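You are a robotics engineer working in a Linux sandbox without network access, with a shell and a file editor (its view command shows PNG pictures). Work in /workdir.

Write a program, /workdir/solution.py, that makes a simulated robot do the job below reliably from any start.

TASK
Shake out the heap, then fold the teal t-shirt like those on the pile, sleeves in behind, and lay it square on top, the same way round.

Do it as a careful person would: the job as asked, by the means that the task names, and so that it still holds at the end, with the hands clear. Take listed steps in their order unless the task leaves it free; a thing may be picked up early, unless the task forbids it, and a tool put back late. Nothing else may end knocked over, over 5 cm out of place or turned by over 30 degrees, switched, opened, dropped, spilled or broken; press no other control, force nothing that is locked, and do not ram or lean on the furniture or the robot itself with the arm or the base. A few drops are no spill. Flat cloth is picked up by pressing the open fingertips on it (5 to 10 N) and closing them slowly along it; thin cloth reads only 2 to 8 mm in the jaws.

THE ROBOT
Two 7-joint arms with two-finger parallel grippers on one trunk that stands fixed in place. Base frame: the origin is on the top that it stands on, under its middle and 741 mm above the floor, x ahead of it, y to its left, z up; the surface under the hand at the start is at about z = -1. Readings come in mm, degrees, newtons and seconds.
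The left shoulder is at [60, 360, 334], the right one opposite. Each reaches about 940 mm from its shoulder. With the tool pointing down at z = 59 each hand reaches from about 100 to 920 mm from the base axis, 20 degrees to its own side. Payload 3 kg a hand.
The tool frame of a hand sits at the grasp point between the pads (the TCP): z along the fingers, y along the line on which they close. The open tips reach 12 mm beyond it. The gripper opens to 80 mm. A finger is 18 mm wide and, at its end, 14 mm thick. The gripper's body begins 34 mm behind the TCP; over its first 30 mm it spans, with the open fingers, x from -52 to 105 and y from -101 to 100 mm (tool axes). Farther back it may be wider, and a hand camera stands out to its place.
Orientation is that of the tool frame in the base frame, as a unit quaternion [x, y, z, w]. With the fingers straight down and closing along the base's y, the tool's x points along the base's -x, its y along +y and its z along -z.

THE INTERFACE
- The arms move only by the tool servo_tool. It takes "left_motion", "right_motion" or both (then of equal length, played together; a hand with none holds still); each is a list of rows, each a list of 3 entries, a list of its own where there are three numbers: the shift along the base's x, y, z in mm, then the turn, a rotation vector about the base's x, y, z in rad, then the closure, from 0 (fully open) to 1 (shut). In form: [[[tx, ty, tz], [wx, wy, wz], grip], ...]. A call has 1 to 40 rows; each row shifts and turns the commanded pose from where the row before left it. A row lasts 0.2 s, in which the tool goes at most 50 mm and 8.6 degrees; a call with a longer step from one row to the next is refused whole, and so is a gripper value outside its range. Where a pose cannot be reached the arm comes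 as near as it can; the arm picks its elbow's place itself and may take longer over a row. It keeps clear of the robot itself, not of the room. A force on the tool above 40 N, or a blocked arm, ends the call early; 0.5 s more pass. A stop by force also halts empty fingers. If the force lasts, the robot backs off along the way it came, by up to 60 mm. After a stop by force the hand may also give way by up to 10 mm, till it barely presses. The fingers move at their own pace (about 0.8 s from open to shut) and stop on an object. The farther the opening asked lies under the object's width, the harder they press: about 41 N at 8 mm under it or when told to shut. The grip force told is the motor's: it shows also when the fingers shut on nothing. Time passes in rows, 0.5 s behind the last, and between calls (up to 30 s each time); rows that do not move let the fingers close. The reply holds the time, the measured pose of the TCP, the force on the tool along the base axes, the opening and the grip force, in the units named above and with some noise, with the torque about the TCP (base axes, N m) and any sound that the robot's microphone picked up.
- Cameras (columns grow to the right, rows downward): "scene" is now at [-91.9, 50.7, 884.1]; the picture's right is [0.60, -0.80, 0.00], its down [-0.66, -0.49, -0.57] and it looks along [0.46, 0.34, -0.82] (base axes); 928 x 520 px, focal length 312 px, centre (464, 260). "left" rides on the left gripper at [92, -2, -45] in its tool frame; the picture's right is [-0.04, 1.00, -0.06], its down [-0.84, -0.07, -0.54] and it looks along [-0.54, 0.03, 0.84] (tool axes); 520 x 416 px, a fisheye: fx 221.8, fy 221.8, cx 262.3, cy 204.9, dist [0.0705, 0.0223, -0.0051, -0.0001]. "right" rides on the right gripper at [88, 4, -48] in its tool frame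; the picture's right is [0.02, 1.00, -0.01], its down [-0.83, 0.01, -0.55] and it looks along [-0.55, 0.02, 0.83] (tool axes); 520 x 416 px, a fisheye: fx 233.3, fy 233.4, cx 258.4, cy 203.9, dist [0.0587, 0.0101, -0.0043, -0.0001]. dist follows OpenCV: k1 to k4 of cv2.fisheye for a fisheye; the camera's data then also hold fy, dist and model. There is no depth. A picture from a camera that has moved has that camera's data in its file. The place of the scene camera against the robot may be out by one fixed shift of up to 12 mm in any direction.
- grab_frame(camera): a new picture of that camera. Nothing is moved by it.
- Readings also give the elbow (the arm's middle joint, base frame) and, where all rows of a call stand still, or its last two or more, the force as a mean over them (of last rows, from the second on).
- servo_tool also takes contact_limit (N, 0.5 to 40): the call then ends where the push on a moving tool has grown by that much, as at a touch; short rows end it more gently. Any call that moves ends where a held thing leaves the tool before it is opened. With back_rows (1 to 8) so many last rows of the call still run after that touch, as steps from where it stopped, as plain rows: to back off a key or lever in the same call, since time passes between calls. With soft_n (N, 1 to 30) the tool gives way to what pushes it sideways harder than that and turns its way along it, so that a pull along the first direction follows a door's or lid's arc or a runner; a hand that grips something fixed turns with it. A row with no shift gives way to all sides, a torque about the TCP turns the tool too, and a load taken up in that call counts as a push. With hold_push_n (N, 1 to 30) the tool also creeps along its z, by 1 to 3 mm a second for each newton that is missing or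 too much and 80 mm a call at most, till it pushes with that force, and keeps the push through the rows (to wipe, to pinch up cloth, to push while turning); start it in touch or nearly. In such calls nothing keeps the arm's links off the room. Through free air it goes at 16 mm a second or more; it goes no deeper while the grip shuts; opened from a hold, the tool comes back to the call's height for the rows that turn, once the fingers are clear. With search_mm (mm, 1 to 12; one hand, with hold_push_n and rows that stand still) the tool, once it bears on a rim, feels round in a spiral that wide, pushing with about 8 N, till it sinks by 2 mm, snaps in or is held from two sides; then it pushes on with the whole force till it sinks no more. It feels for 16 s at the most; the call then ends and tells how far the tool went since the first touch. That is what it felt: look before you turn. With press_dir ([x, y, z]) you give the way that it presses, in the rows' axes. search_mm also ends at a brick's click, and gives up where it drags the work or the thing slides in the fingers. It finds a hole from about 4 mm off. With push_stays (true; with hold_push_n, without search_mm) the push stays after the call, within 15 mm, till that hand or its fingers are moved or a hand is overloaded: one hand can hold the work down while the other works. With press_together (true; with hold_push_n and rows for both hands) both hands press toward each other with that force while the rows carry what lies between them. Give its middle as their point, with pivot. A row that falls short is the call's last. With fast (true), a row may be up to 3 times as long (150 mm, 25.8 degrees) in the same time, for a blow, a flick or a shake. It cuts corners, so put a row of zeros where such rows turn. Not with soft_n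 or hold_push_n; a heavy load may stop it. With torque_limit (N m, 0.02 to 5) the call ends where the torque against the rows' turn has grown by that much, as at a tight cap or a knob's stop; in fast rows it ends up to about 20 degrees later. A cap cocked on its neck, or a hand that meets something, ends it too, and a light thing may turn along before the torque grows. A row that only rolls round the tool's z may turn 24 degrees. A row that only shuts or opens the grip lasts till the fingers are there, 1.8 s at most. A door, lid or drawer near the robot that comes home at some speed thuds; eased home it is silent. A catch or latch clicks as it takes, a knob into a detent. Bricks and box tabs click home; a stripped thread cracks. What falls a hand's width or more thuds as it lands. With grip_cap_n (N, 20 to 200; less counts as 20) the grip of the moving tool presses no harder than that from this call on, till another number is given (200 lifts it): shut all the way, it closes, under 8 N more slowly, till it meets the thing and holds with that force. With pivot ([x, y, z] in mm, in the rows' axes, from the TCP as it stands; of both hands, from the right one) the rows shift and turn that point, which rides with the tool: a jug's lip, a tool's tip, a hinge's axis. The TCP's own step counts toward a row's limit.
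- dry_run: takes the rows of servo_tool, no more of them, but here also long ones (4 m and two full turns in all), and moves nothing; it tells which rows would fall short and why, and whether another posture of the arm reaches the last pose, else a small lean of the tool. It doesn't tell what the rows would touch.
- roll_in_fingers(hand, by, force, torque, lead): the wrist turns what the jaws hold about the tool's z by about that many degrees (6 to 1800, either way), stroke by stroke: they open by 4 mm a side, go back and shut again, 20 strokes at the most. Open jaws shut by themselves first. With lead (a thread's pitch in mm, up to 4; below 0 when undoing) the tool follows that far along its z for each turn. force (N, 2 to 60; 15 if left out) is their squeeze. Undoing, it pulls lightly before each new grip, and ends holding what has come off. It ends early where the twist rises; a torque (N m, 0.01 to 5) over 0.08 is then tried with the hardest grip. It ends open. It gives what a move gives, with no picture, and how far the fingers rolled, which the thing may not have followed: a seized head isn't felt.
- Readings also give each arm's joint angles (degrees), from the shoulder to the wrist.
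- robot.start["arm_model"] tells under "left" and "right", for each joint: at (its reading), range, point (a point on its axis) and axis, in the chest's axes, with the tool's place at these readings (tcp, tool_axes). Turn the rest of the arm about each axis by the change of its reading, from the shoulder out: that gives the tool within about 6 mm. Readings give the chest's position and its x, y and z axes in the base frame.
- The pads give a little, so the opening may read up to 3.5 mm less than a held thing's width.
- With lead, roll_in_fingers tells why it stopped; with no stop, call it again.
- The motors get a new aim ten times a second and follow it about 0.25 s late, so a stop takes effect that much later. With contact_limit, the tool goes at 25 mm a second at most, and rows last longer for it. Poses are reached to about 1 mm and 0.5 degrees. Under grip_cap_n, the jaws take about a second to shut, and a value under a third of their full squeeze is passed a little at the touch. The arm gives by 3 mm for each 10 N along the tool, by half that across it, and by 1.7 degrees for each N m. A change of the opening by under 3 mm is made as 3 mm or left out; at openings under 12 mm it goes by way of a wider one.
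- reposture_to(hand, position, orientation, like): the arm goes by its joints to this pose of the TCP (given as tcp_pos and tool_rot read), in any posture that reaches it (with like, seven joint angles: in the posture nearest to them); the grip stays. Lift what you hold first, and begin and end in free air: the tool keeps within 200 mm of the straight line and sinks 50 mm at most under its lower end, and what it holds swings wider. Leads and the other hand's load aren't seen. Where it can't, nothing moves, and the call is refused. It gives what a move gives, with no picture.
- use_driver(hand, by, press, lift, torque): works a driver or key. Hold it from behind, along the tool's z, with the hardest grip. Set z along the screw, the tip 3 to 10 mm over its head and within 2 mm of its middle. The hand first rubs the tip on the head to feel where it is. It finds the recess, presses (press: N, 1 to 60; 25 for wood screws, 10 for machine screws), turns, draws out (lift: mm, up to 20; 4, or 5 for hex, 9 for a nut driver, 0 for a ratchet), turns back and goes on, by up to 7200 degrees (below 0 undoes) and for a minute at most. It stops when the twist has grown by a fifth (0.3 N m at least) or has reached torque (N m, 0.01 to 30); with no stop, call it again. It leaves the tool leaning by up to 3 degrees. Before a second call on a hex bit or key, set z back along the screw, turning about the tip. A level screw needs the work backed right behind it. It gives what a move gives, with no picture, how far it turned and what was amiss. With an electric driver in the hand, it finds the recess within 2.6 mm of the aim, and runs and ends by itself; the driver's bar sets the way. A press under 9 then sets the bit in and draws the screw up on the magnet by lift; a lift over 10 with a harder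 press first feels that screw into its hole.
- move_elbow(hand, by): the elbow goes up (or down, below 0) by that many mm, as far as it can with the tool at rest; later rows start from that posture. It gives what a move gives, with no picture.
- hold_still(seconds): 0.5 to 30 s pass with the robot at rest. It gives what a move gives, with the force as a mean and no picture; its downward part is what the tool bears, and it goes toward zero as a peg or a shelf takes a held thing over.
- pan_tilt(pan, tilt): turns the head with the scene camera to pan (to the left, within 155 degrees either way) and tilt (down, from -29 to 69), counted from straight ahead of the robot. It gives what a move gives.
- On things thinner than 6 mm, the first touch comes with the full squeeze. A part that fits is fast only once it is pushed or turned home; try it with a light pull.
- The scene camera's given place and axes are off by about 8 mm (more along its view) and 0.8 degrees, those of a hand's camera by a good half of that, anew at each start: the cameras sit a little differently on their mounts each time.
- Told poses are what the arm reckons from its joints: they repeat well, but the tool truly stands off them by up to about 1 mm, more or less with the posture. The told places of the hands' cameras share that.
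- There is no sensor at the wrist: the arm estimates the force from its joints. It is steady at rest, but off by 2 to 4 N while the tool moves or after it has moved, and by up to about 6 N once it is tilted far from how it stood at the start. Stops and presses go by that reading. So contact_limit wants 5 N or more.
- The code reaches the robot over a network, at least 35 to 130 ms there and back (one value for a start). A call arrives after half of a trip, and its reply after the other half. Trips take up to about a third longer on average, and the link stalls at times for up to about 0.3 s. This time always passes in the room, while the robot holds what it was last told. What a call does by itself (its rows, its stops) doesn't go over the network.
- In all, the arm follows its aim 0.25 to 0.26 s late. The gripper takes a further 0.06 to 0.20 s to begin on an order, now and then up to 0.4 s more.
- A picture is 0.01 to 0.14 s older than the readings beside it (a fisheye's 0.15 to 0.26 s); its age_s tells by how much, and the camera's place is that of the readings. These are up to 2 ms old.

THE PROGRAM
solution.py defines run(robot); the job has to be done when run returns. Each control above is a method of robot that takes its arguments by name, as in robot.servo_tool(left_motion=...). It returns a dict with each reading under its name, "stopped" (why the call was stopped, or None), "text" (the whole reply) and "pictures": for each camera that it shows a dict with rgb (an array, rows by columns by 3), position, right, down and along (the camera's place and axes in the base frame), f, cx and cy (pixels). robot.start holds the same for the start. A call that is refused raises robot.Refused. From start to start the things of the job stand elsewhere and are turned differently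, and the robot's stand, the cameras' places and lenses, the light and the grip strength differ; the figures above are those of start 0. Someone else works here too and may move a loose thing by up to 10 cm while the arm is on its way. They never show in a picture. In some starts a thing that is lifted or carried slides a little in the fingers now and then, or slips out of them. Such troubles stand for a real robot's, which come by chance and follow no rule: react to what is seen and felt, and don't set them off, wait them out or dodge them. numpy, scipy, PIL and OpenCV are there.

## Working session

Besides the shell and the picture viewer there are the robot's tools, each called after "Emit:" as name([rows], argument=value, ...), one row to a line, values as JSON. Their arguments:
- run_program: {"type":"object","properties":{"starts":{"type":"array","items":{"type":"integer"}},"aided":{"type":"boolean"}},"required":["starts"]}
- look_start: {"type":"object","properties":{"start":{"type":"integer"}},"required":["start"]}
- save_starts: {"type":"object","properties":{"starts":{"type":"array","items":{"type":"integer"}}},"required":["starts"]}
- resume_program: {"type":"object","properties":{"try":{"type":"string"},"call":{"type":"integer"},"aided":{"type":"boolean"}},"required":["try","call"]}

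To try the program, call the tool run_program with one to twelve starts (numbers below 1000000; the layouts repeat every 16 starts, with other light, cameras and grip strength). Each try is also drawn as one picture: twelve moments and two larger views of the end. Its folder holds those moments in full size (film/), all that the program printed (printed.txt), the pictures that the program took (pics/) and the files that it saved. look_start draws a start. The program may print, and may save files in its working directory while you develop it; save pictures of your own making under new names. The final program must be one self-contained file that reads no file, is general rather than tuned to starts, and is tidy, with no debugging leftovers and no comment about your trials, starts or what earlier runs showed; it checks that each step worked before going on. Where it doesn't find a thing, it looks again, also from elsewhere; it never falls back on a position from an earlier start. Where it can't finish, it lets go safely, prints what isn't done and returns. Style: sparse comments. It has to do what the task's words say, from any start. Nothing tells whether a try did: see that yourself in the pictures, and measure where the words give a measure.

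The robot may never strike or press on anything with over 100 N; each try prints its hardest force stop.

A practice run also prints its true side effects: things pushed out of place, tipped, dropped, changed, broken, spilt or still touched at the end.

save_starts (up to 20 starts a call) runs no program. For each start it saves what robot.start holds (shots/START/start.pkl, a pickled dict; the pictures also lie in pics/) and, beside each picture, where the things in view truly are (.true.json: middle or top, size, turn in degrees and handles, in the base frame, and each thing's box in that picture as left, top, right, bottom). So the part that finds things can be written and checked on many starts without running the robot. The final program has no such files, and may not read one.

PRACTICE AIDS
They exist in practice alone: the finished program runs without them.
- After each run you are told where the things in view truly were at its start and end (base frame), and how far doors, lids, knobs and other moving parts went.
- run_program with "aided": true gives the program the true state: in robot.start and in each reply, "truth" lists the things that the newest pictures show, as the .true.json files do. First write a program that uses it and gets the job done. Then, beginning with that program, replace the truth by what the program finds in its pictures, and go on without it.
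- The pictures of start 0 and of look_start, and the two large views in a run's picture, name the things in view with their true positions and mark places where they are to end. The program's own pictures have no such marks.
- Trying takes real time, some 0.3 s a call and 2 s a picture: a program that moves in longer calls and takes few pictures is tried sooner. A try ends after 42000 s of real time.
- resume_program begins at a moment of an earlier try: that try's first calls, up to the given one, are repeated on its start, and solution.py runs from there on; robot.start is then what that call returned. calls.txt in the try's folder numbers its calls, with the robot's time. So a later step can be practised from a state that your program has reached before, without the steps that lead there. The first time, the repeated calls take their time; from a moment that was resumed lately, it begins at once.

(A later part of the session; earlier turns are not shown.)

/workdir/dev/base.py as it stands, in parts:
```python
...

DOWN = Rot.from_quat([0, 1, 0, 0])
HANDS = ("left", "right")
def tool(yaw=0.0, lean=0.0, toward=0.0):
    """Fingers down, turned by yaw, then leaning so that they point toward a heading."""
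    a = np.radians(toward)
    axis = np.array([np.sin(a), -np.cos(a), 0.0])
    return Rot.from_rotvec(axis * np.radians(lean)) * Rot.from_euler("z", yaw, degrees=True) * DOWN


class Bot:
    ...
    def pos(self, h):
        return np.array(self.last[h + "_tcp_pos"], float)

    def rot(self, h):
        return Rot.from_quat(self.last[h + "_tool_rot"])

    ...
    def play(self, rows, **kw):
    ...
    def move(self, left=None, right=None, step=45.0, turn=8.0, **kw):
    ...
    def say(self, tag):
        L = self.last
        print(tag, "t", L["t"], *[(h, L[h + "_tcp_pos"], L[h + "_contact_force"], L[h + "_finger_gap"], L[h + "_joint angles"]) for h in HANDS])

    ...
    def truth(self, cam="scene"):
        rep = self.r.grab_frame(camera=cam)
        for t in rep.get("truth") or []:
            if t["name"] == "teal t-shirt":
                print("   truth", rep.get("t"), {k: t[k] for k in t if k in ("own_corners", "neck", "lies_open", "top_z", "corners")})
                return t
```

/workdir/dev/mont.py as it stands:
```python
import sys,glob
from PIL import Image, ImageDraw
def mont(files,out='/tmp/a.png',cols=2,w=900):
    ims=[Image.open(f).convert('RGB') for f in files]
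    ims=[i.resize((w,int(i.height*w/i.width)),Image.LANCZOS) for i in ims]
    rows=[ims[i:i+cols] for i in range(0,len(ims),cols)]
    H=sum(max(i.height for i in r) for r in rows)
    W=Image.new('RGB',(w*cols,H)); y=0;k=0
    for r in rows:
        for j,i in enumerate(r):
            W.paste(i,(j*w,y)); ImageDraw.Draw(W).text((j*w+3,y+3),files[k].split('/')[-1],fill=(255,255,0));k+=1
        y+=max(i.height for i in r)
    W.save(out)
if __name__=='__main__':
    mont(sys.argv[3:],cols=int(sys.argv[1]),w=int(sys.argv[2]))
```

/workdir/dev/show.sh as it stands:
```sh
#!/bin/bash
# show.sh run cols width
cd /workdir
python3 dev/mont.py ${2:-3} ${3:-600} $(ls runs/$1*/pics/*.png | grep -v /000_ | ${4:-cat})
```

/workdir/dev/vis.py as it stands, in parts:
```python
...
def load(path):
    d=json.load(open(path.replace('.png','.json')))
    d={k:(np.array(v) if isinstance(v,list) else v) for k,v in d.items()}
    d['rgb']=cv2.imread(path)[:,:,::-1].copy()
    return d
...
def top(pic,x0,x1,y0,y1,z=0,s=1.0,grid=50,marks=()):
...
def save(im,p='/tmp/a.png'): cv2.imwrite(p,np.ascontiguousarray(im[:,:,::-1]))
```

Emit:
run_program(starts=[9,15,4,11], aided=true)

```text
start 9: the program ran to its end; ended at 14 s after 9 calls; force stops 0; side effects: none; picture: runs/008_start9/film.png
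truly, at the start (base frame, mm): teal t-shirt middle [447.0, 231.0, 32.0], its own corners (two of the hem, then the upper outer ends) [[370.0, 250.0, 1.0], [442.0, 237.0, 1.0], [465.0, 123.0, 1.0], [417.0, 321.0, 1.0]], the middle of its top edge [520.0, 185.0, 5.0], 20% lying open; dial nut middle [392.0, 553.0, 17.0], turned 82.0 degrees; centre cap middle [383.0, 494.0, 19.0], turned 82.0 degrees; minute hand middle [348.0, 599.0, 17.0], turned 172.0 degrees; rubber washer middle [401.0, 612.0, 16.0], turned 82.0 degrees; hour marker middle [295.0, 557.0, 16.0], turned 82.0 degrees; hour hand middle [332.0, 487.0, 17.0], turned 172.0 degrees; quarter marker middle [301.0, 597.0, 16.0], turned 82.0 degrees; hour marker middle [290.0, 518.0, 16.0], turned 82.0 degrees; clock parts board middle [368.0, 526.0, 9.0], turned -98.0 degrees; clock movement middle [466.0, 557.0, 32.0], turned -98.0 degrees; hour marker middle [307.0, 636.0, 16.0], turned 82.0 degrees; quarter marker middle [284.0, 478.0, 16.0], turned 82.0 degrees; hour marker middle [254.0, 563.0, 16.0], turned 82.0 degrees; quarter marker middle [260.0, 603.0, 16.0], turned 82.0 degrees; hour marker middle [248.0, 524.0, 16.0], turned 82.0 degrees
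truly, at the end (base frame, mm): teal t-shirt middle [447.0, 231.0, 32.0], its own corners (two of the hem, then the upper outer ends) [[370.0, 250.0, 1.0], [442.0, 237.0, 1.0], [465.0, 123.0, 1.0], [417.0, 321.0, 1.0]], the middle of its top edge [520.0, 185.0, 5.0], 20% lying open; hour marker middle [266.0, 643.0, 16.0], turned 82.0 degrees; yellow towel middle [313.0, -460.0, 24.0], its own corners [[221.0, -408.0, 22.0], [268.0, -517.0, 1.0], [413.0, -459.0, 1.0], [262.0, -386.0, 1.0]], 19% lying open; quarter marker middle [260.0, 603.0, 16.0], turned 82.0 degrees; hour marker middle [307.0, 636.0, 16.0], turned 82.0 degrees; quarter marker middle [301.0, 597.0, 16.0], turned 82.0 degrees; hour marker middle [254.0, 563.0, 16.0], turned 82.0 degrees; hour marker middle [295.0, 557.0, 16.0], turned 82.0 degrees; minute hand middle [348.0, 599.0, 17.0], turned 172.0 degrees; hour marker middle [248.0, 524.0, 16.0], turned 82.0 degrees; folded teal t-shirt middle [75.0, 569.0, 29.0]; hour marker middle [290.0, 518.0, 16.0], turned 82.0 degrees; rubber washer middle [401.0, 612.0, 16.0], turned 82.0 degrees; quarter marker middle [242.0, 484.0, 16.0], turned 82.0 degrees; folded teal t-shirt middle [82.0, 574.0, 10.0]; dial nut middle [392.0, 553.0, 17.0], turned 82.0 degrees
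pile t 10.0 ('left', [39.9, 689.7, 259.9], [0.0, 2.2, 0.1], 80.0, [-5.4, -75.0, -72.9, 138.3, -46.6, 109.0, 48.7]) ('right', [400.1, -449.4, 329.0], [0.7, 1.0, -0.1], 80.0, [8.5, -38.0, -21.4, 152.4, -14.8, 64.2, -2.2])
park t 12.2 ('left', [230.9, 680.1, 329.9], [-0.8, 0.3, 0.3], 80.0, [14.5, -74.5, -57.5, 145.5, -54.6, 94.3, 45.7]) ('right', [400.0, -449.6, 329.0], [-0.5, 0.1, 0.1], 80.0, [8.5, -37.9, -21.4, 152.4, -14.8, 64.2, -2.2])
[75.0, 569.0, 29.0] [[-53.0, 527.0, 29.0], [138.0, 457.0, 35.0], [183.0, 637.0, 37.0], [-20.0, 662.0, 30.0]] 40.0
[82.0, 574.0, 10.0] [[-47.0, 537.0, 12.0], [139.0, 459.0, 16.0], [192.0, 637.0, 17.0], [-8.0, 671.0, 13.0]] 20.0
[[313.0, -460.0, 24.0]] 18 Mon Jan  4 08:14:20 2027

start 15: the program ran to its end; ended at 14 s after 9 calls; force stops 0; side effects: none; picture: runs/008_start15/film.png
truly, at the start (base frame, mm): teal t-shirt middle [418.0, 235.0, 30.0], its own corners (two of the hem, then the upper outer ends) [[339.0, 243.0, -1.0], [412.0, 239.0, -1.0], [451.0, 129.0, -1.0], [376.0, 319.0, -1.0]], the middle of its top edge [497.0, 199.0, 3.0], 21% lying open; rubber washer middle [379.0, 569.0, 14.0], turned 82.0 degrees; minute hand middle [327.0, 554.0, 15.0], turned 172.0 degrees; dial nut middle [371.0, 509.0, 15.0], turned 82.0 degrees; quarter marker middle [280.0, 552.0, 14.0], turned 82.0 degrees; hour marker middle [286.0, 592.0, 14.0], turned 82.0 degrees; clock movement middle [446.0, 514.0, 30.0], turned -98.0 degrees; hour marker middle [275.0, 512.0, 14.0], turned 82.0 degrees; centre cap middle [363.0, 450.0, 17.0], turned 82.0 degrees; clock parts board middle [347.0, 482.0, 7.0], turned -98.0 degrees; quarter marker middle [239.0, 558.0, 14.0], turned 82.0 degrees; hour marker middle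 [244.0, 597.0, 14.0], turned 82.0 degrees; hour hand middle [312.0, 442.0, 15.0], turned 172.0 degrees; hour marker middle [269.0, 473.0, 14.0], turned 82.0 degrees; hour marker middle [233.0, 518.0, 14.0], turned 82.0 degrees; hour marker middle [228.0, 478.0, 14.0], turned 82.0 degrees
truly, at the end (base frame, mm): teal t-shirt middle [418.0, 235.0, 30.0], its own corners (two of the hem, then the upper outer ends) [[339.0, 243.0, -1.0], [412.0, 239.0, -1.0], [451.0, 129.0, -1.0], [376.0, 319.0, -1.0]], the middle of its top edge [497.0, 199.0, 3.0], 21% lying open; hour marker middle [244.0, 597.0, 14.0], turned 82.0 degrees; hour marker middle [286.0, 592.0, 14.0], turned 82.0 degrees; yellow towel middle [280.0, -487.0, 22.0], its own corners [[189.0, -433.0, 20.0], [234.0, -543.0, -1.0], [380.0, -487.0, -1.0], [230.0, -412.0, -1.0]], 19% lying open; quarter marker middle [239.0, 558.0, 14.0], turned 82.0 degrees; quarter marker middle [280.0, 552.0, 14.0], turned 82.0 degrees; minute hand middle [327.0, 554.0, 15.0], turned 172.0 degrees; hour marker middle [233.0, 518.0, 14.0], turned 82.0 degrees; hour marker middle [275.0, 512.0, 14.0], turned 82.0 degrees; folded teal t-shirt middle [61.0, 569.0, 27.0]; rubber washer middle [379.0, 569.0, 14.0], turned 82.0 degrees; hour marker middle [228.0, 478.0, 14.0], turned 82.0 degrees; folded teal t-shirt middle [67.0, 575.0, 8.0]; hour marker middle [269.0, 473.0, 14.0], turned 82.0 degrees; dial nut middle [371.0, 509.0, 15.0], turned 82.0 degrees; clock parts board middle [347.0, 482.0, 7.0], turned -98.0 degrees
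pile t 9.9 ('left', [39.9, 689.8, 260.1], [0.6, 0.1, 1.4], 80.0, [-6.6, -71.6, -72.9, 138.6, -45.2, 106.8, 47.2]) ('right', [399.6, -449.7, 330.0], [-0.1, -0.5, 0.0], 80.0, [7.5, -37.9, -20.6, 152.4, -13.9, 64.2, -2.9])
park t 12.5 ('left', [229.5, 680.4, 329.5], [0.3, -0.8, 1.8], 80.0, [12.4, -72.0, -57.1, 145.9, -53.2, 91.9, 44.3]) ('right', [399.6, -449.8, 330.0], [-0.1, -0.3, -0.3], 80.0, [7.5, -37.9, -20.6, 152.4, -13.9, 64.2, -2.9])
[61.0, 569.0, 27.0] [[-47.0, 647.0, 28.0], [-59.0, 508.0, 27.0], [141.0, 469.0, 33.0], [157.0, 654.0, 35.0]] 38.0
[67.0, 575.0, 8.0] [[-36.0, 657.0, 11.0], [-54.0, 520.0, 10.0], [142.0, 471.0, 14.0], [167.0, 655.0, 15.0]] 18.0
[[280.0, -487.0, 22.0]] 13 Mon Jan  4 08:14:16 2027

start 4: the program ran to its end; ended at 13 s after 9 calls; force stops 0; side effects: none; picture: runs/008_start4/film.png
truly, at the start (base frame, mm): teal t-shirt middle [388.0, 273.0, 24.0], its own corners (two of the hem, then the upper outer ends) [[312.0, 253.0, -6.0], [381.0, 276.0, -6.0], [456.0, 186.0, -6.0], [320.0, 338.0, -6.0]], the middle of its top edge [475.0, 268.0, -2.0], 21% lying open; centre cap middle [461.0, 518.0, 12.0], turned 82.0 degrees; hour hand middle [409.0, 511.0, 10.0], turned 172.0 degrees; quarter marker middle [361.0, 502.0, 8.0], turned 82.0 degrees; hour marker middle [367.0, 541.0, 8.0], turned 82.0 degrees; hour marker middle [356.0, 462.0, 8.0], turned 82.0 degrees; dial nut middle [469.0, 577.0, 10.0], turned 82.0 degrees; hour marker middle [373.0, 581.0, 8.0], turned 82.0 degrees; quarter marker middle [320.0, 508.0, 8.0], turned 82.0 degrees; clock parts board middle [445.0, 550.0, 1.0], turned -98.0 degrees; hour marker middle [326.0, 547.0, 8.0], turned 82.0 degrees; hour marker middle [314.0,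 468.0, 8.0], turned 82.0 degrees; quarter marker middle [379.0, 620.0, 8.0], turned 82.0 degrees; hour marker middle [331.0, 587.0, 8.0], turned 82.0 degrees; minute hand middle [425.0, 622.0, 10.0], turned 172.0 degrees; clock movement middle [544.0, 581.0, 24.0], turned -98.0 degrees
truly, at the end (base frame, mm): teal t-shirt middle [388.0, 273.0, 24.0], its own corners (two of the hem, then the upper outer ends) [[312.0, 253.0, -6.0], [381.0, 276.0, -6.0], [456.0, 186.0, -6.0], [320.0, 338.0, -6.0]], the middle of its top edge [475.0, 268.0, -2.0], 21% lying open; yellow towel middle [392.0, -436.0, 17.0], its own corners [[301.0, -385.0, 14.0], [347.0, -494.0, -7.0], [492.0, -435.0, -7.0], [341.0, -362.0, -7.0]], 19% lying open; folded teal t-shirt middle [159.0, 564.0, 22.0]; hour marker middle [343.0, 666.0, 8.0], turned 82.0 degrees; quarter marker middle [337.0, 626.0, 8.0], turned 82.0 degrees; hour marker middle [331.0, 587.0, 8.0], turned 82.0 degrees; folded teal t-shirt middle [165.0, 569.0, 2.0]; hour marker middle [384.0, 660.0, 8.0], turned 82.0 degrees; quarter marker middle [379.0, 620.0, 8.0], turned 82.0 degrees; hour marker middle [326.0, 547.0, 8.0], turned 82.0 degrees; hour marker middle [373.0, 581.0, 8.0], turned 82.0 degrees; quarter marker middle [320.0, 508.0, 8.0], turned 82.0 degrees; hour marker middle [367.0, 541.0, 8.0], turned 82.0 degrees; minute hand middle [425.0, 622.0, 10.0], turned 172.0 degrees; quarter marker middle [361.0, 502.0, 8.0], turned 82.0 degrees; hour marker middle [314.0, 468.0, 8.0], turned 82.0 degrees
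pile t 9.0 ('left', [41.7, 688.9, 259.6], [-1.5, -0.6, -0.5], 80.0, [-61.1, -17.4, -30.5, 143.8, -8.2, 79.7, 5.1]) ('right', [399.5, -449.4, 330.1], [-0.2, 0.6, 0.0], 80.0, [6.7, -37.5, -19.6, 152.2, -13.5, 64.4, -3.3])
park t 11.8 ('left', [227.8, 681.0, 329.5], [-0.5, -0.3, 0.9], 80.0, [-48.5, -33.9, -13.0, 150.9, -7.9, 62.7, 4.6]) ('right', [399.6, -449.3, 330.1], [0.1, 0.4, -0.5], 80.0, [6.7, -37.5, -19.6, 152.2, -13.5, 64.4, -3.3])
[159.0, 564.0, 22.0] [[54.0, 645.0, 22.0], [37.0, 507.0, 22.0], [235.0, 460.0, 28.0], [258.0, 645.0, 30.0]] 33.0
[165.0, 569.0, 2.0] [[42.0, 518.0, 4.0], [236.0, 463.0, 9.0], [288.0, 614.0, 8.0], [65.0, 655.0, 5.0]] 13.0
[[392.0, -436.0, 17.0]] 11 Mon Jan  4 08:14:13 2027

start 11: the program ran to its end; ended at 12 s after 9 calls; force stops 0; side effects: none; picture: runs/008_start11/film.png
truly, at the start (base frame, mm): teal t-shirt middle [338.0, 477.0, 23.0], its own corners (two of the hem, then the upper outer ends) [[262.0, 454.0, -7.0], [330.0, 479.0, -7.0], [409.0, 393.0, -8.0], [267.0, 539.0, -8.0]], the middle of its top edge [424.0, 475.0, -4.0], 20% lying open; centre cap middle [184.0, 664.0, 10.0], turned 103.0 degrees; hour marker middle [107.0, 574.0, 7.0], turned 103.0 degrees; hour hand middle [139.0, 639.0, 8.0], turned -167.0 degrees; quarter marker middle [98.0, 613.0, 7.0], turned 103.0 degrees; hour marker middle [66.0, 564.0, 7.0], turned 103.0 degrees; clock movement middle [238.0, 754.0, 23.0], turned -77.0 degrees; dial nut middle [170.0, 722.0, 9.0], turned 103.0 degrees; clock parts board middle [158.0, 689.0, 0.0], turned -77.0 degrees; hour marker middle [89.0, 651.0, 7.0], turned 103.0 degrees; quarter marker middle [57.0, 603.0, 7.0], turned 103.0 degrees; hour marker middle [48.0,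 642.0, 7.0], turned 103.0 degrees; hour marker middle [79.0, 690.0, 7.0], turned 103.0 degrees; yellow towel middle [474.0, -248.0, 15.0], its own corners [[369.0, -233.0, 13.0], [453.0, -318.0, -8.0], [566.0, -209.0, -8.0], [399.0, -198.0, -8.0]], 19% lying open; rubber washer middle [156.0, 781.0, 7.0], turned 103.0 degrees; hour marker middle [38.0, 681.0, 7.0], turned 103.0 degrees
truly, at the end (base frame, mm): teal t-shirt middle [338.0, 477.0, 23.0], its own corners (two of the hem, then the upper outer ends) [[262.0, 454.0, -7.0], [330.0, 479.0, -7.0], [409.0, 393.0, -8.0], [267.0, 539.0, -8.0]], the middle of its top edge [424.0, 475.0, -4.0], 20% lying open; centre cap middle [184.0, 664.0, 10.0], turned 103.0 degrees; dial nut middle [170.0, 722.0, 9.0], turned 103.0 degrees; clock movement middle [238.0, 754.0, 23.0], turned -77.0 degrees; hour hand middle [139.0, 639.0, 8.0], turned -167.0 degrees; rubber washer middle [156.0, 781.0, 7.0], turned 103.0 degrees; clock parts board middle [158.0, 689.0, 0.0], turned -77.0 degrees; hour marker middle [89.0, 651.0, 7.0], turned 103.0 degrees; quarter marker middle [98.0, 613.0, 7.0], turned 103.0 degrees; minute hand middle [113.0, 748.0, 8.0], turned -167.0 degrees; hour marker middle [79.0, 690.0, 7.0], turned 103.0 degrees; hour marker middle [107.0, 574.0, 7.0], turned 103.0 degrees; quarter marker middle [70.0, 729.0, 7.0], turned 103.0 degrees; hour marker middle [48.0, 642.0, 7.0], turned 103.0 degrees; quarter marker middle [57.0, 603.0, 7.0], turned 103.0 degrees; hour marker middle [61.0, 768.0, 7.0], turned 103.0 degrees
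pile t 7.6 ('left', [40.9, 690.9, 259.4], [2.8, 0.2, 0.4], 80.0, [-25.8, -33.4, -63.4, 142.3, -23.4, 85.1, 21.0]) ('right', [400.5, -449.9, 329.7], [-2.8, -0.5, -0.2], 80.0, [6.2, -37.2, -19.3, 152.2, -13.1, 64.2, -3.6])
park t 10.2 ('left', [229.4, 680.0, 330.3], [0.0, 1.9, -0.4], 80.0, [-15.6, -44.2, -41.3, 149.2, -29.5, 70.1, 23.4]) ('right', [400.6, -449.8, 329.7], [-2.5, -1.1, -0.2], 80.0, [6.2, -37.2, -19.3, 152.2, -13.1, 64.2, -3.6])
[] 10 Mon Jan  4 08:14:12 2027
```

```bash
cd /workdir; python3 -c "
import sys; sys.path.insert(0,'dev')
from vis import *
p=load('runs/007_start0/pics/072_right.png')
q=load('runs/003_start0/pics/010_left.png')
m=[[347.0, 297.0, 1.0], [365.0, 2.0, 5.0], [552.0, -71.0, 11.0], [589.0, 397.0, 14.0],[492,168]]
a=top(p,280,680,-130,450,z=3,s=0.5,marks=m)
b=top(q,-280,120,460,800,z=33,s=.5,marks=[[-208.0, 642.0, 29.0], [-149.0, 515.0, 28.0], [44.0, 582.0, 34.0], [-35.0, 750.0, 36.0]])
save(np.hstack([a,b]))
"; tail -3 runs/007_start0/calls.txt
```

```text
55 82.2 s grab_frame
56 82.3 s grab_frame
57 82.5 s grab_frame
```

View /tmp/a.png

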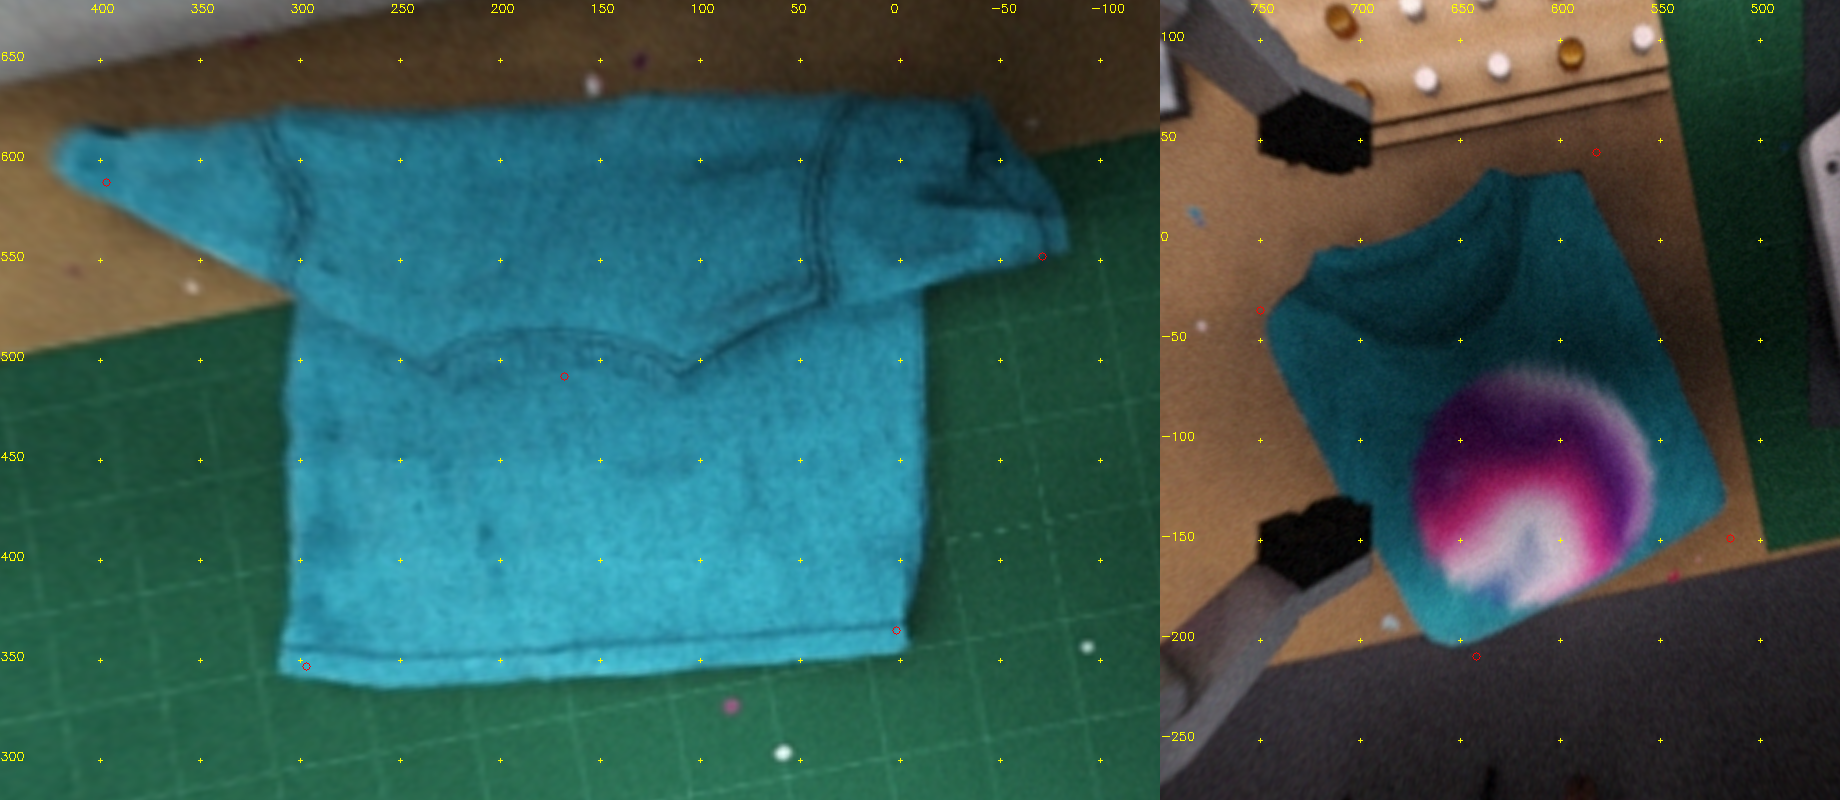

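```bash
cd /workdir; python3 - <<'EOF'
s=open('dev/base.py').read()
s=s.replace('''DOWN = Rot''','''_print = print
def print(*a):
    with open("log.txt", "a") as f:
        _print(*a, file=f)

DOWN = Rot''',1)
s+='''
    def pinch2(self, goals, z0, width=30, push=7.0, above=70, n=5):
        g0 = 1 - width / 80
        self.move(**{h: ([xy[0], xy[1], z0 + above], r, g0) for h, (xy, r) in goals.items()})
        self.move(**{h: ([xy[0], xy[1], z0 + 21], r, g0) for h, (xy, r) in goals.items()}, step=30)
        self.say("low")
        rows = [[[0, 0, 0], [0, 0, 0], g0]] * 4 + [[[0, 0, 0], [0, 0, 0], float(g)] for g in np.linspace(g0, 1, n + 1)[1:]]
        self.play({h: rows for h in goals}, hold_push_n=push, press_dir=[0, 0, -1])
        self.say("pinch")

    def path(self, **paths):
        """paths: hand -> list of (pos, rot, grip), one a row."""
        rows = {}
        kw = {k: paths.pop(k) for k in list(paths) if k not in HANDS}
        for h, way in paths.items():
            p, r, out = self.pos(h), self.rot(h), []
            for q, s, g in way:
                s = r if s is None else s
                out.append([(np.array(q) - p).tolist(), (s * r.inv()).as_rotvec().tolist(), self.grip[h] if g is None else g])
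                p, r = np.array(q, float), s
            rows[h] = out
        return self.play(rows, **kw)
'''
open('dev/base.py','w').write(s)
EOF
cat > dev/e6.py <<'EOF'

def run(robot):
    import time, os
    b = Bot(robot)
    t0 = time.time()
    b.last = robot.reposture_to(hand="left", position=[450, 290, 300], orientation=tool(0, 10, 180).as_quat().tolist(), like=[10, -20, 0, 145, 0, 60, 0])
    b.say("repost")
    b.pinch2({"left": ([358, 282], tool(0, 15, 180)), "right": ([372, 25], tool(0, 15, 180))}, 0, width=26)
    b.truth()
    def both(x, y, z, half, yaw=11, lean=0):
        c, s = np.cos(np.radians(yaw)), np.sin(np.radians(yaw))
        return dict(left=([x - s * half, y + c * half, z], tool(yaw, lean, yaw + 180)), right=([x + s * half, y - c * half, z], tool(yaw, lean, yaw + 180)))
    b.move(**both(450, 130, 300, 125))
    b.move(**both(350, 70, 560, 125))
    b.say("up")
    b.truth()
    b.move(**both(190, 30, 500, 125))
    b.say("back")
    b.truth("right")
    b.move(**both(180, 30, 430, 125))
    b.move(**both(580, 108, 25, 125), step=35)
    b.move(**both(590, 110, 17, 125), step=35)
    b.say("laid")
    b.move(left=(None, None, 0.5), right=(None, None, 0.5))
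    b.move(**both(570, 105, 100, 135))
    b.move(left=([400, 400, 350], tool(0, 20, 180)), right=([480, 70, 350], tool(0, 25, 180)))
    t = b.truth("right")
    print(time.time() - t0)
EOF
cat dev/base.py dev/e6.py > solution.py
```

```text
(no output)
```

Emit:
resume_program(try="007_start0", call=57, aided=true)

```text
start 0: the program ran to its end; ended at 111 s after 17 calls; force stops 0; side effects: none; picture: runs/009_start0/film.png
truly, at the start (base frame, mm): teal t-shirt middle [365.0, 460.0, 31.0], its own corners (two of the hem, then the upper outer ends) [[289.0, 437.0, 0.0], [357.0, 462.0, 0.0], [436.0, 376.0, 0.0], [294.0, 522.0, 0.0]], the middle of its top edge [451.0, 458.0, 4.0], 21% lying open; centre cap middle [239.0, 645.0, 18.0], turned 101.0 degrees; clock movement middle [296.0, 733.0, 31.0], turned -79.0 degrees; hour hand middle [192.0, 622.0, 16.0], turned -169.0 degrees; hour marker middle [158.0, 558.0, 15.0], turned 101.0 degrees; dial nut middle [227.0, 704.0, 16.0], turned 101.0 degrees; quarter marker middle [150.0, 598.0, 15.0], turned 101.0 degrees; clock parts board middle [214.0, 671.0, 8.0], turned -79.0 degrees; yellow towel middle [488.0, -278.0, 23.0], its own corners [[384.0, -259.0, 21.0], [464.0, -347.0, 0.0], [582.0, -244.0, 0.0], [415.0, -225.0, 0.0]], 19% lying open; hour marker middle [143.0, 637.0, 15.0], turned 101.0 degrees; hour marker middle [117.0, 550.0, 15.0], turned 101.0 degrees
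truly, at the end (base frame, mm): teal t-shirt middle [402.0, 62.0, 6.0], its own corners (two of the hem, then the upper outer ends) [[554.0, 228.0, 12.0], [590.0, -17.0, 6.0], [370.0, -92.0, 0.0], [238.0, 180.0, 16.0]], the middle of its top edge [222.0, 6.0, 7.0], 74% lying open; hour marker middle [158.0, 558.0, 15.0], turned 101.0 degrees; centre cap middle [239.0, 645.0, 18.0], turned 101.0 degrees
```

```bash
cd /workdir; cat runs/009*/log.txt; dev/show.sh 009 2 800 "tail -4"
```

```text
repost t 85.4 ('left', [449.6, 290.3, 300.0], [2.0, -1.9, -0.2], 47.9, [8.4, -18.7, 0.9, 141.9, 2.2, 66.4, 8.2]) ('right', [479.6, -50.3, 350.5], [0.8, 0.3, -0.1], 47.5, [14.4, 5.3, 18.7, 107.6, 9.2, 84.5, 30.7])
low t 88.4 ('left', [357.5, 282.3, 20.8], [0.7, -1.0, 0.4], 25.7, [10.6, 14.7, 3.6, 160.4, 7.7, 19.6, 6.6]) ('right', [371.8, 25.2, 21.7], [0.7, -1.3, 0.8], 25.6, [27.9, 31.6, 19.3, 128.9, 1.4, 31.5, 43.9])
pinch t 92.0 ('left', [358.2, 281.6, 16.0], [2.7, -2.7, 1.7], 2.0, [10.6, 15.9, 3.6, 160.1, 7.7, 18.5, 6.6]) ('right', [372.3, 24.8, 15.9], [-2.4, -0.5, 5.4], 1.3, [28.6, 32.3, 18.6, 128.9, 0.8, 30.4, 44.5])
   truth None {'corners': [[367.0, 4.0, 0.0], [625.0, -38.0, 6.0], [602.0, 397.0, 7.0], [346.0, 294.0, 1.0]], 'top_z': 26.0, 'own_corners': [[346.0, 294.0, 1.0], [367.0, 4.0, 0.0], [552.0, -71.0, 11.0], [589.0, 397.0, 14.0]], 'lies_open': 0.63, 'neck': [491.0, 168.0, 5.0]}
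up t 96.4 ('left', [325.6, 193.3, 560.0], [-0.1, -2.9, -0.4], 2.0, [14.3, -41.5, 10.4, 121.8, 7.0, 99.0, 34.3]) ('right', [373.7, -52.4, 559.7], [-0.7, 0.3, 0.9], 1.1, [22.5, -20.5, 17.0, 105.6, 5.9, 93.9, 28.2])
   truth None {'corners': [[322.0, 222.0, 199.0], [382.0, -102.0, 283.0], [413.0, -69.0, 287.0], [351.0, 226.0, 193.0]], 'top_z': 557.0, 'own_corners': [[317.0, 184.0, 536.0], [371.0, -55.0, 515.0], [382.0, -90.0, 301.0], [325.0, 189.0, 195.0]], 'lies_open': 0.16, 'neck': [377.0, 50.0, 141.0]}
back t 98.7 ('left', [166.9, 153.2, 500.0], [1.0, -2.3, -1.4], 2.0, [21.9, -64.2, 19.4, 138.9, 17.9, 103.2, 45.9]) ('right', [214.5, -92.5, 500.4], [1.1, -0.3, -0.2], 1.1, [29.1, -47.8, 19.1, 132.5, 13.8, 93.8, 31.9])
   truth None {'corners': [[153.0, 148.0, 468.0], [241.0, -143.0, 219.0], [271.0, -111.0, 228.0], [232.0, 188.0, 137.0]], 'top_z': 498.0, 'own_corners': [[158.0, 143.0, 476.0], [214.0, -97.0, 455.0], [238.0, -129.0, 243.0], [201.0, 152.0, 136.0]], 'lies_open': 0.2, 'neck': [249.0, 11.0, 80.0]}
laid t 105.4 ('left', [565.9, 232.7, 18.3], [-0.6, -0.7, 2.1], 2.0, [-0.7, 31.8, 12.2, 130.0, -19.4, 19.8, 39.0]) ('right', [613.4, -12.2, 18.4], [-2.0, -0.4, 3.2], 1.3, [19.1, 46.4, 13.6, 100.5, -17.5, 34.9, 31.8])
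   truth None {'corners': [[236.0, 218.0, 3.0], [233.0, -40.0, 5.0], [627.0, -14.0, 9.0], [576.0, 236.0, 3.0]], 'top_z': 31.0, 'own_corners': [[554.0, 228.0, 12.0], [590.0, -17.0, 6.0], [370.0, -92.0, 0.0], [238.0, 180.0, 16.0]], 'lies_open': 0.74, 'neck': [222.0, 6.0, 7.0]}
133.64268350601196
```

View /tmp/a.png

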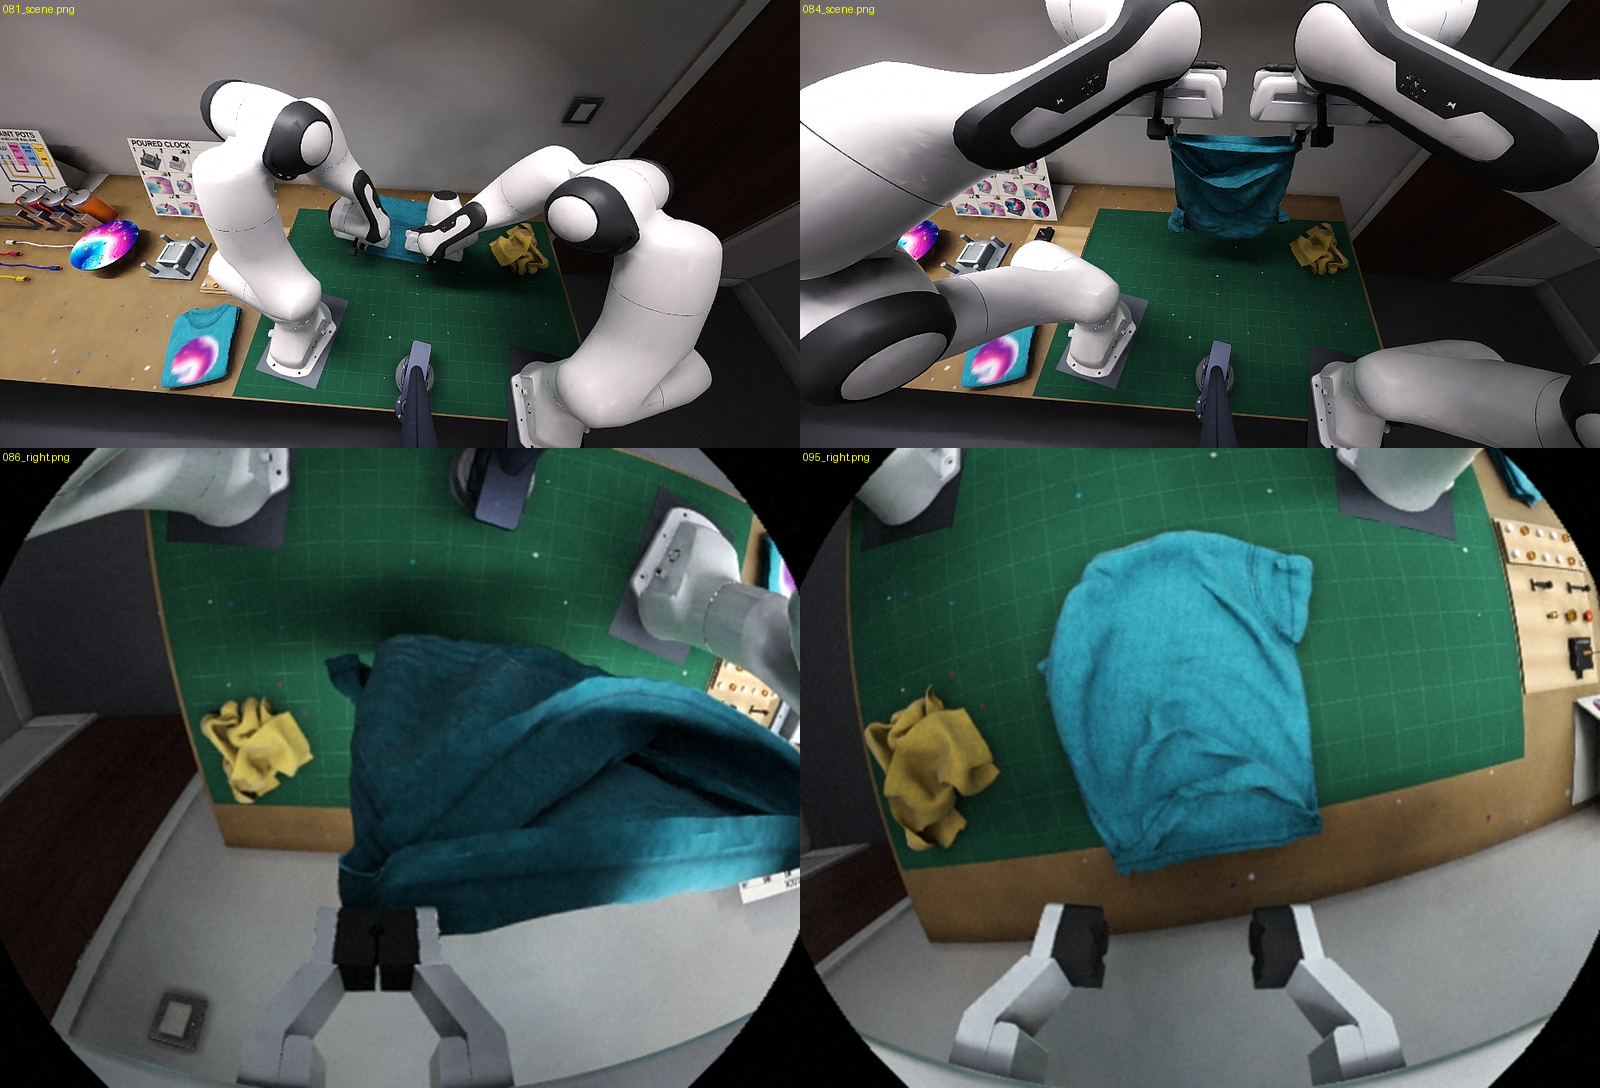

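```bash
cd /workdir; cat >> dev/base.py <<'EOF'


SHOULDER = {"left": np.array([60.0, 360.0]), "right": np.array([60.0, -360.0])}


def radial(h, xy, extra=0):
    d = np.array(xy[:2], float) - SHOULDER[h]
    a = np.degrees(np.arctan2(d[1], d[0]))
    lean = np.clip((310 - np.hypot(*d)) / 3.4 + extra, 0, 38)
    return tool(a, lean, a + 180)
EOF
cat > dev/e7.py <<'EOF'

def run(robot):
    import time, os
    b = Bot(robot)
    t0 = time.time()
    b.last = robot.reposture_to(hand="left", position=[450, 290, 300], orientation=tool(0, 10, 180).as_quat().tolist(), like=[10, -20, 0, 145, 0, 60, 0])
    b.pinch2({"left": ([358, 282], tool(-50, 20, 130)), "right": ([372, 25], tool(40, 10, 220))}, 0, width=26)
    b.move(left=([185, 180, 20], tool(-48, 25, 132)), right=([232, -80, 20], tool(45, 10, 225)), step=30)
    b.say("dragged")
    b.move(left=(None, None, 0.65), right=(None, None, 0.65))
    b.move(left=([200, 180, 120],), right=([232, -80, 120],))
    b.move(left=([400, 400, 350], tool(0, 20, 180)), right=([480, 70, 350], tool(0, 25, 180)))
    t = b.truth("right")
    n = np.array(t["neck"][:2])
    u = np.array([np.cos(.18), np.sin(.18)])
    p = n + 38 * u
    b.pinch2({"right": (p, tool(10))}, 3, width=26, push=5)
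    way = []
    for s in np.linspace(0, 1, 9)[1:]:
        q = p + u * 200 * s
        way.append(([q[0], q[1], 19 + 55 * np.sin(np.pi * s) ** .7 if s < 1 else 19], None, None))
    b.path(right=way)
    b.move(right=(None, None, 0.65))
    b.move(right=(b.pos("right") + [0, 0, 80],))
    b.move(right=([480, 70, 350], tool(0, 25, 180)))
    t = b.truth("right")
    print(time.time() - t0)
EOF
cat dev/base.py dev/e7.py > solution.py; cat > dev/tops.py <<'EOF'
import sys,glob; sys.path.insert(0,'/workdir/dev')
from vis import *
def tops(files,box=(120,720,-280,400),s=0.8,cols=2,z=3):
    ims=[top(load(f),*box,z=z,s=s) for f in files]
    for i,f in zip(ims,files): cv2.putText(i,'/'.join(f.split('/')[-3::2]),(30,i.shape[0]-8),0,.5,(255,255,255),1)
    while len(ims)%cols: ims.append(ims[0]*0)
    save(np.vstack([np.hstack(ims[i:i+cols]) for i in range(0,len(ims),cols)]))
if __name__=='__main__':
    f=sorted(glob.glob(f'/workdir/runs/{sys.argv[1]}*/pics/*.png'))
    n=int(sys.argv[2]); f=f[-n:]
    tops(f,cols=min(n,3 if n>4 or n==3 else 2),s=0.8 if n<3 else 1.1)
EOF
```

```text
(no output)
```

Emit:
resume_program(try="007_start0", call=57, aided=true)

```text
start 0: the program ran to its end; ended at 112 s after 17 calls; force stops 0; side effects: none; picture: runs/010_start0/film.png
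truly, at the start (base frame, mm): teal t-shirt middle [365.0, 460.0, 31.0], its own corners (two of the hem, then the upper outer ends) [[289.0, 437.0, 0.0], [357.0, 462.0, 0.0], [436.0, 376.0, 0.0], [294.0, 522.0, 0.0]], the middle of its top edge [451.0, 458.0, 4.0], 21% lying open; centre cap middle [239.0, 645.0, 18.0], turned 101.0 degrees; clock movement middle [296.0, 733.0, 31.0], turned -79.0 degrees; hour hand middle [192.0, 622.0, 16.0], turned -169.0 degrees; hour marker middle [158.0, 558.0, 15.0], turned 101.0 degrees; dial nut middle [227.0, 704.0, 16.0], turned 101.0 degrees; quarter marker middle [150.0, 598.0, 15.0], turned 101.0 degrees; clock parts board middle [214.0, 671.0, 8.0], turned -79.0 degrees; yellow towel middle [488.0, -278.0, 23.0], its own corners [[384.0, -259.0, 21.0], [464.0, -347.0, 0.0], [582.0, -244.0, 0.0], [415.0, -225.0, 0.0]], 19% lying open; hour marker middle [143.0, 637.0, 15.0], turned 101.0 degrees; hour marker middle [117.0, 550.0, 15.0], turned 101.0 degrees
truly, at the end (base frame, mm): teal t-shirt middle [404.0, 121.0, 5.0], its own corners (two of the hem, then the upper outer ends) [[191.0, 208.0, 1.0], [294.0, -57.0, 1.0], [521.0, -82.0, 10.0], [396.0, 371.0, 2.0]], the middle of its top edge [375.0, 118.0, 12.0], 61% lying open; hour marker middle [158.0, 558.0, 15.0], turned 101.0 degrees; centre cap middle [239.0, 645.0, 18.0], turned 101.0 degrees
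```

```bash
cd /workdir; cat runs/010*/log.txt; python3 dev/tops.py 010 2; tail -1 runs/010*/calls.txt
```

```text
low t 88.4 ('left', [357.7, 282.4, 21.0], [0.0, -0.5, 0.1], 25.7, [13.9, 15.4, 1.5, 157.8, -27.9, 26.0, -7.7]) ('right', [372.8, 25.0, 21.2], [1.0, -1.1, 0.9], 25.6, [29.9, 31.6, 18.7, 128.5, -16.5, 32.5, 22.0])
pinch t 91.2 ('left', [358.4, 281.7, 16.0], [0.3, -2.9, 4.2], 2.9, [14.2, 16.6, 1.0, 157.4, -28.7, 25.0, -6.9]) ('right', [373.5, 25.8, 15.2], [-1.3, 2.2, 5.8], 1.1, [29.7, 32.5, 18.6, 128.2, -16.6, 31.6, 21.5])
  stopped: stopped in row 7 (right hand): the held thing left the tool; the commanded pose is now the measured one
dragged t 93.3 ('left', [196.5, 188.0, 17.5], [2.1, -1.6, 0.3], 2.9, [25.7, 12.9, 20.4, 168.2, -11.4, 25.1, 10.0]) ('right', [241.6, -72.6, 16.8], [-0.1, -1.4, 0.3], 0.0, [32.0, 18.9, 19.3, 157.2, -20.3, 15.5, 26.4])
   truth None {'corners': [[185.0, 202.0, 6.0], [290.0, -66.0, 1.0], [555.0, -59.0, 1.0], [402.0, 382.0, 3.0]], 'top_z': 26.0, 'own_corners': [[191.0, 208.0, 1.0], [294.0, -57.0, 1.0], [522.0, -83.0, 10.0], [398.0, 373.0, 3.0]], 'lies_open': 0.61, 'neck': [368.0, 124.0, 8.0]}
low t 102.2 ('left', [400.5, 398.5, 349.9], [-0.1, -1.1, -2.3], 27.9, [-6.4, -23.8, 0.9, 138.0, -1.5, 86.2, -5.1]) ('right', [404.4, 131.1, 23.9], [1.2, -0.5, 0.3], 25.0, [38.0, 39.7, 16.1, 113.5, -20.7, 29.5, 58.5])
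pinch t 105.6 ('left', [400.5, 398.5, 350.0], [-0.1, -1.0, -2.2], 27.9, [-6.4, -23.8, 0.9, 137.9, -1.5, 86.2, -5.1]) ('right', [404.9, 131.7, 16.3], [-1.3, -0.5, 4.9], 0.0, [38.8, 40.7, 15.3, 112.9, -21.3, 29.2, 59.1])
   truth None {'corners': [[185.0, 202.0, 6.0], [290.0, -66.0, 1.0], [554.0, -58.0, 1.0], [400.0, 381.0, 3.0]], 'top_z': 26.0, 'own_corners': [[191.0, 208.0, 1.0], [294.0, -57.0, 1.0], [521.0, -82.0, 10.0], [396.0, 371.0, 2.0]], 'lies_open': 0.61, 'neck': [375.0, 118.0, 12.0]}
131.56496143341064
74 112.4 s grab_frame
```

View /tmp/a.png

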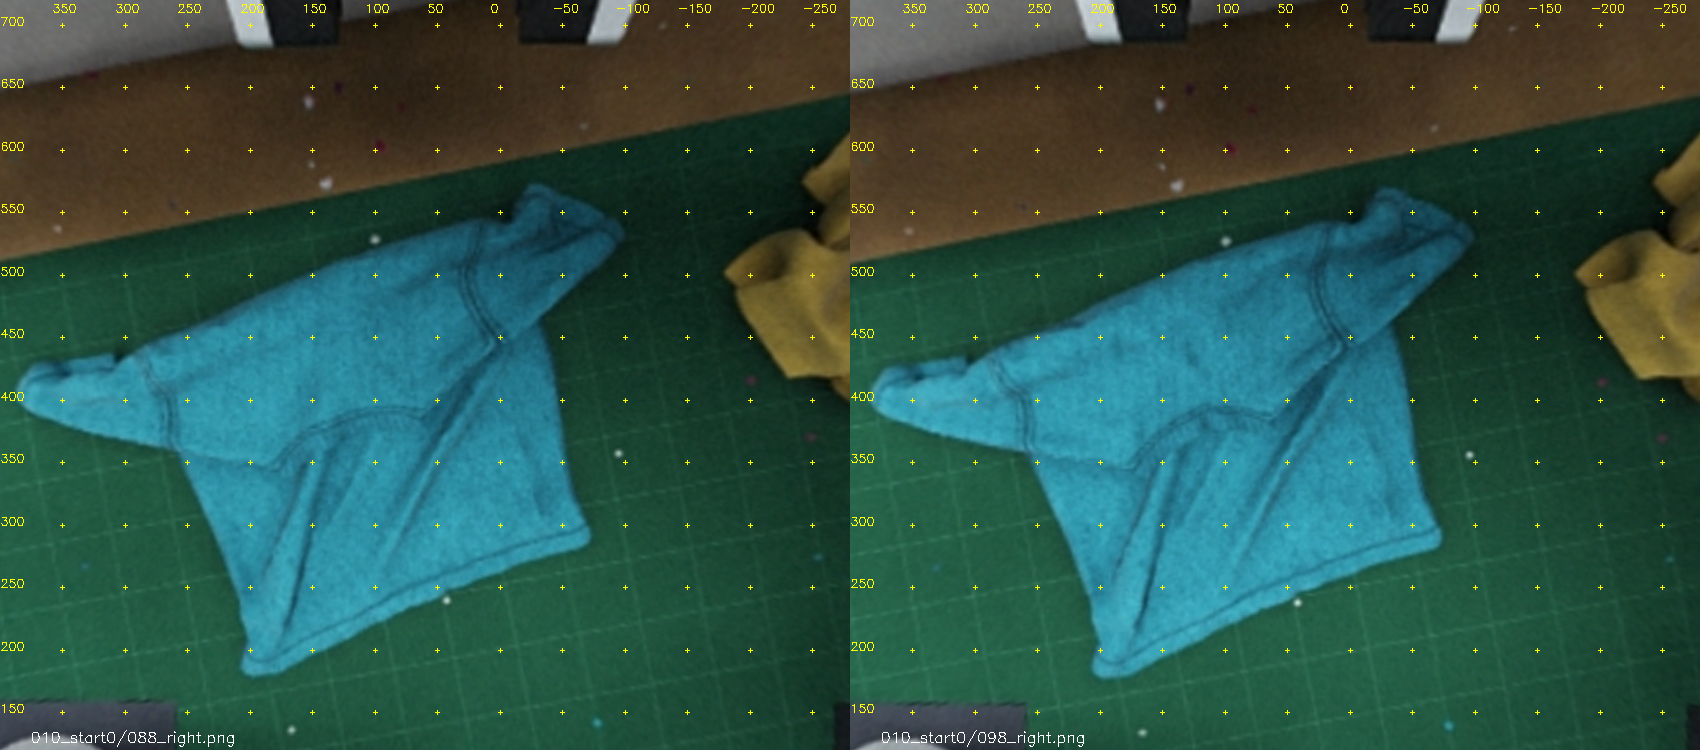

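```bash
cd /workdir; cat >> dev/base.py <<'EOF'


def arc(b, goals, h0, zend, n=8, rots=None):
    ways = {}
    for h, q in goals.items():
        p = b.pos(h); r0 = b.rot(h); r1 = (rots or {}).get(h, r0)
        w = (r1 * r0.inv()).as_rotvec()
        hh = h0[h] if isinstance(h0, dict) else h0
        ways[h] = [([*(p[:2] + (np.array(q) - p[:2]) * s), p[2] + (zend - p[2]) * s + hh * abs(np.sin(np.pi * s)) ** .7 * (s < 1)], Rot.from_rotvec(w * s) * r0, None) for s in np.linspace(0, 1, n + 1)[1:]]
    b.path(**ways)
    b.say("arc")


def release(b, hands, w=40, up=90):
    b.move(**{h: (None, None, 1 - w / 80) for h in hands})
    b.move(**{h: (b.pos(h) + [0, 0, up],) for h in hands})


def view(b):
    b.move(left=([400, 400, 350], tool(0, 20, 180)), right=([480, 70, 350], tool(0, 25, 180)))
    return b.truth("right")
EOF
cat > dev/e8.py <<'EOF'

def run(robot):
    import time, os
    b = Bot(robot)
    t0 = time.time()
    b.pinch2({"right": ([448, 35], tool(20, 0, 0)), "left": ([385, 245], tool(-50, 15, 130))}, 3, width=46, push=7, n=7)
    arc(b, {"right": [530, 25], "left": [482, 245]}, 50, 19, n=6)
    release(b, HANDS)
    t = view(b)
    b.pinch2({"left": ([215, 175], radial("left", [215, 175])), "right": ([300, -35], tool(40, 0, 220))}, 0, width=44, n=7)
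    b.move(left=([185, 165, 20], radial("left", [185, 165])), right=([228, -65, 20], tool(30, 10, 225)), step=30)
    b.say("dragged")
    release(b, HANDS)
    t = view(b)
    print(time.time() - t0)
EOF
cat dev/base.py dev/e8.py > solution.py
```

```text
(no output)
```

Emit:
resume_program(try="010_start0", call=74, aided=true)

```text
start 0: the program ran to its end; ended at 151 s after 16 calls; force stops 0; side effects: none; picture: runs/011_start0/film.png
truly, at the start (base frame, mm): teal t-shirt middle [365.0, 460.0, 31.0], its own corners (two of the hem, then the upper outer ends) [[289.0, 437.0, 0.0], [357.0, 462.0, 0.0], [436.0, 376.0, 0.0], [294.0, 522.0, 0.0]], the middle of its top edge [451.0, 458.0, 4.0], 21% lying open; centre cap middle [239.0, 645.0, 18.0], turned 101.0 degrees; clock movement middle [296.0, 733.0, 31.0], turned -79.0 degrees; hour hand middle [192.0, 622.0, 16.0], turned -169.0 degrees; hour marker middle [158.0, 558.0, 15.0], turned 101.0 degrees; dial nut middle [227.0, 704.0, 16.0], turned 101.0 degrees; quarter marker middle [150.0, 598.0, 15.0], turned 101.0 degrees; clock parts board middle [214.0, 671.0, 8.0], turned -79.0 degrees; yellow towel middle [488.0, -278.0, 23.0], its own corners [[384.0, -259.0, 21.0], [464.0, -347.0, 0.0], [582.0, -244.0, 0.0], [415.0, -225.0, 0.0]], 19% lying open; hour marker middle [143.0, 637.0, 15.0], turned 101.0 degrees; hour marker middle [117.0, 550.0, 15.0], turned 101.0 degrees
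truly, at the end (base frame, mm): teal t-shirt middle [472.0, 114.0, 8.0], its own corners (two of the hem, then the upper outer ends) [[282.0, 216.0, 1.0], [372.0, -66.0, 1.0], [520.0, -80.0, 7.0], [408.0, 318.0, 6.0]], the middle of its top edge [463.0, 123.0, 5.0], 53% lying open; hour marker middle [158.0, 558.0, 15.0], turned 101.0 degrees; centre cap middle [239.0, 645.0, 18.0], turned 101.0 degrees
```

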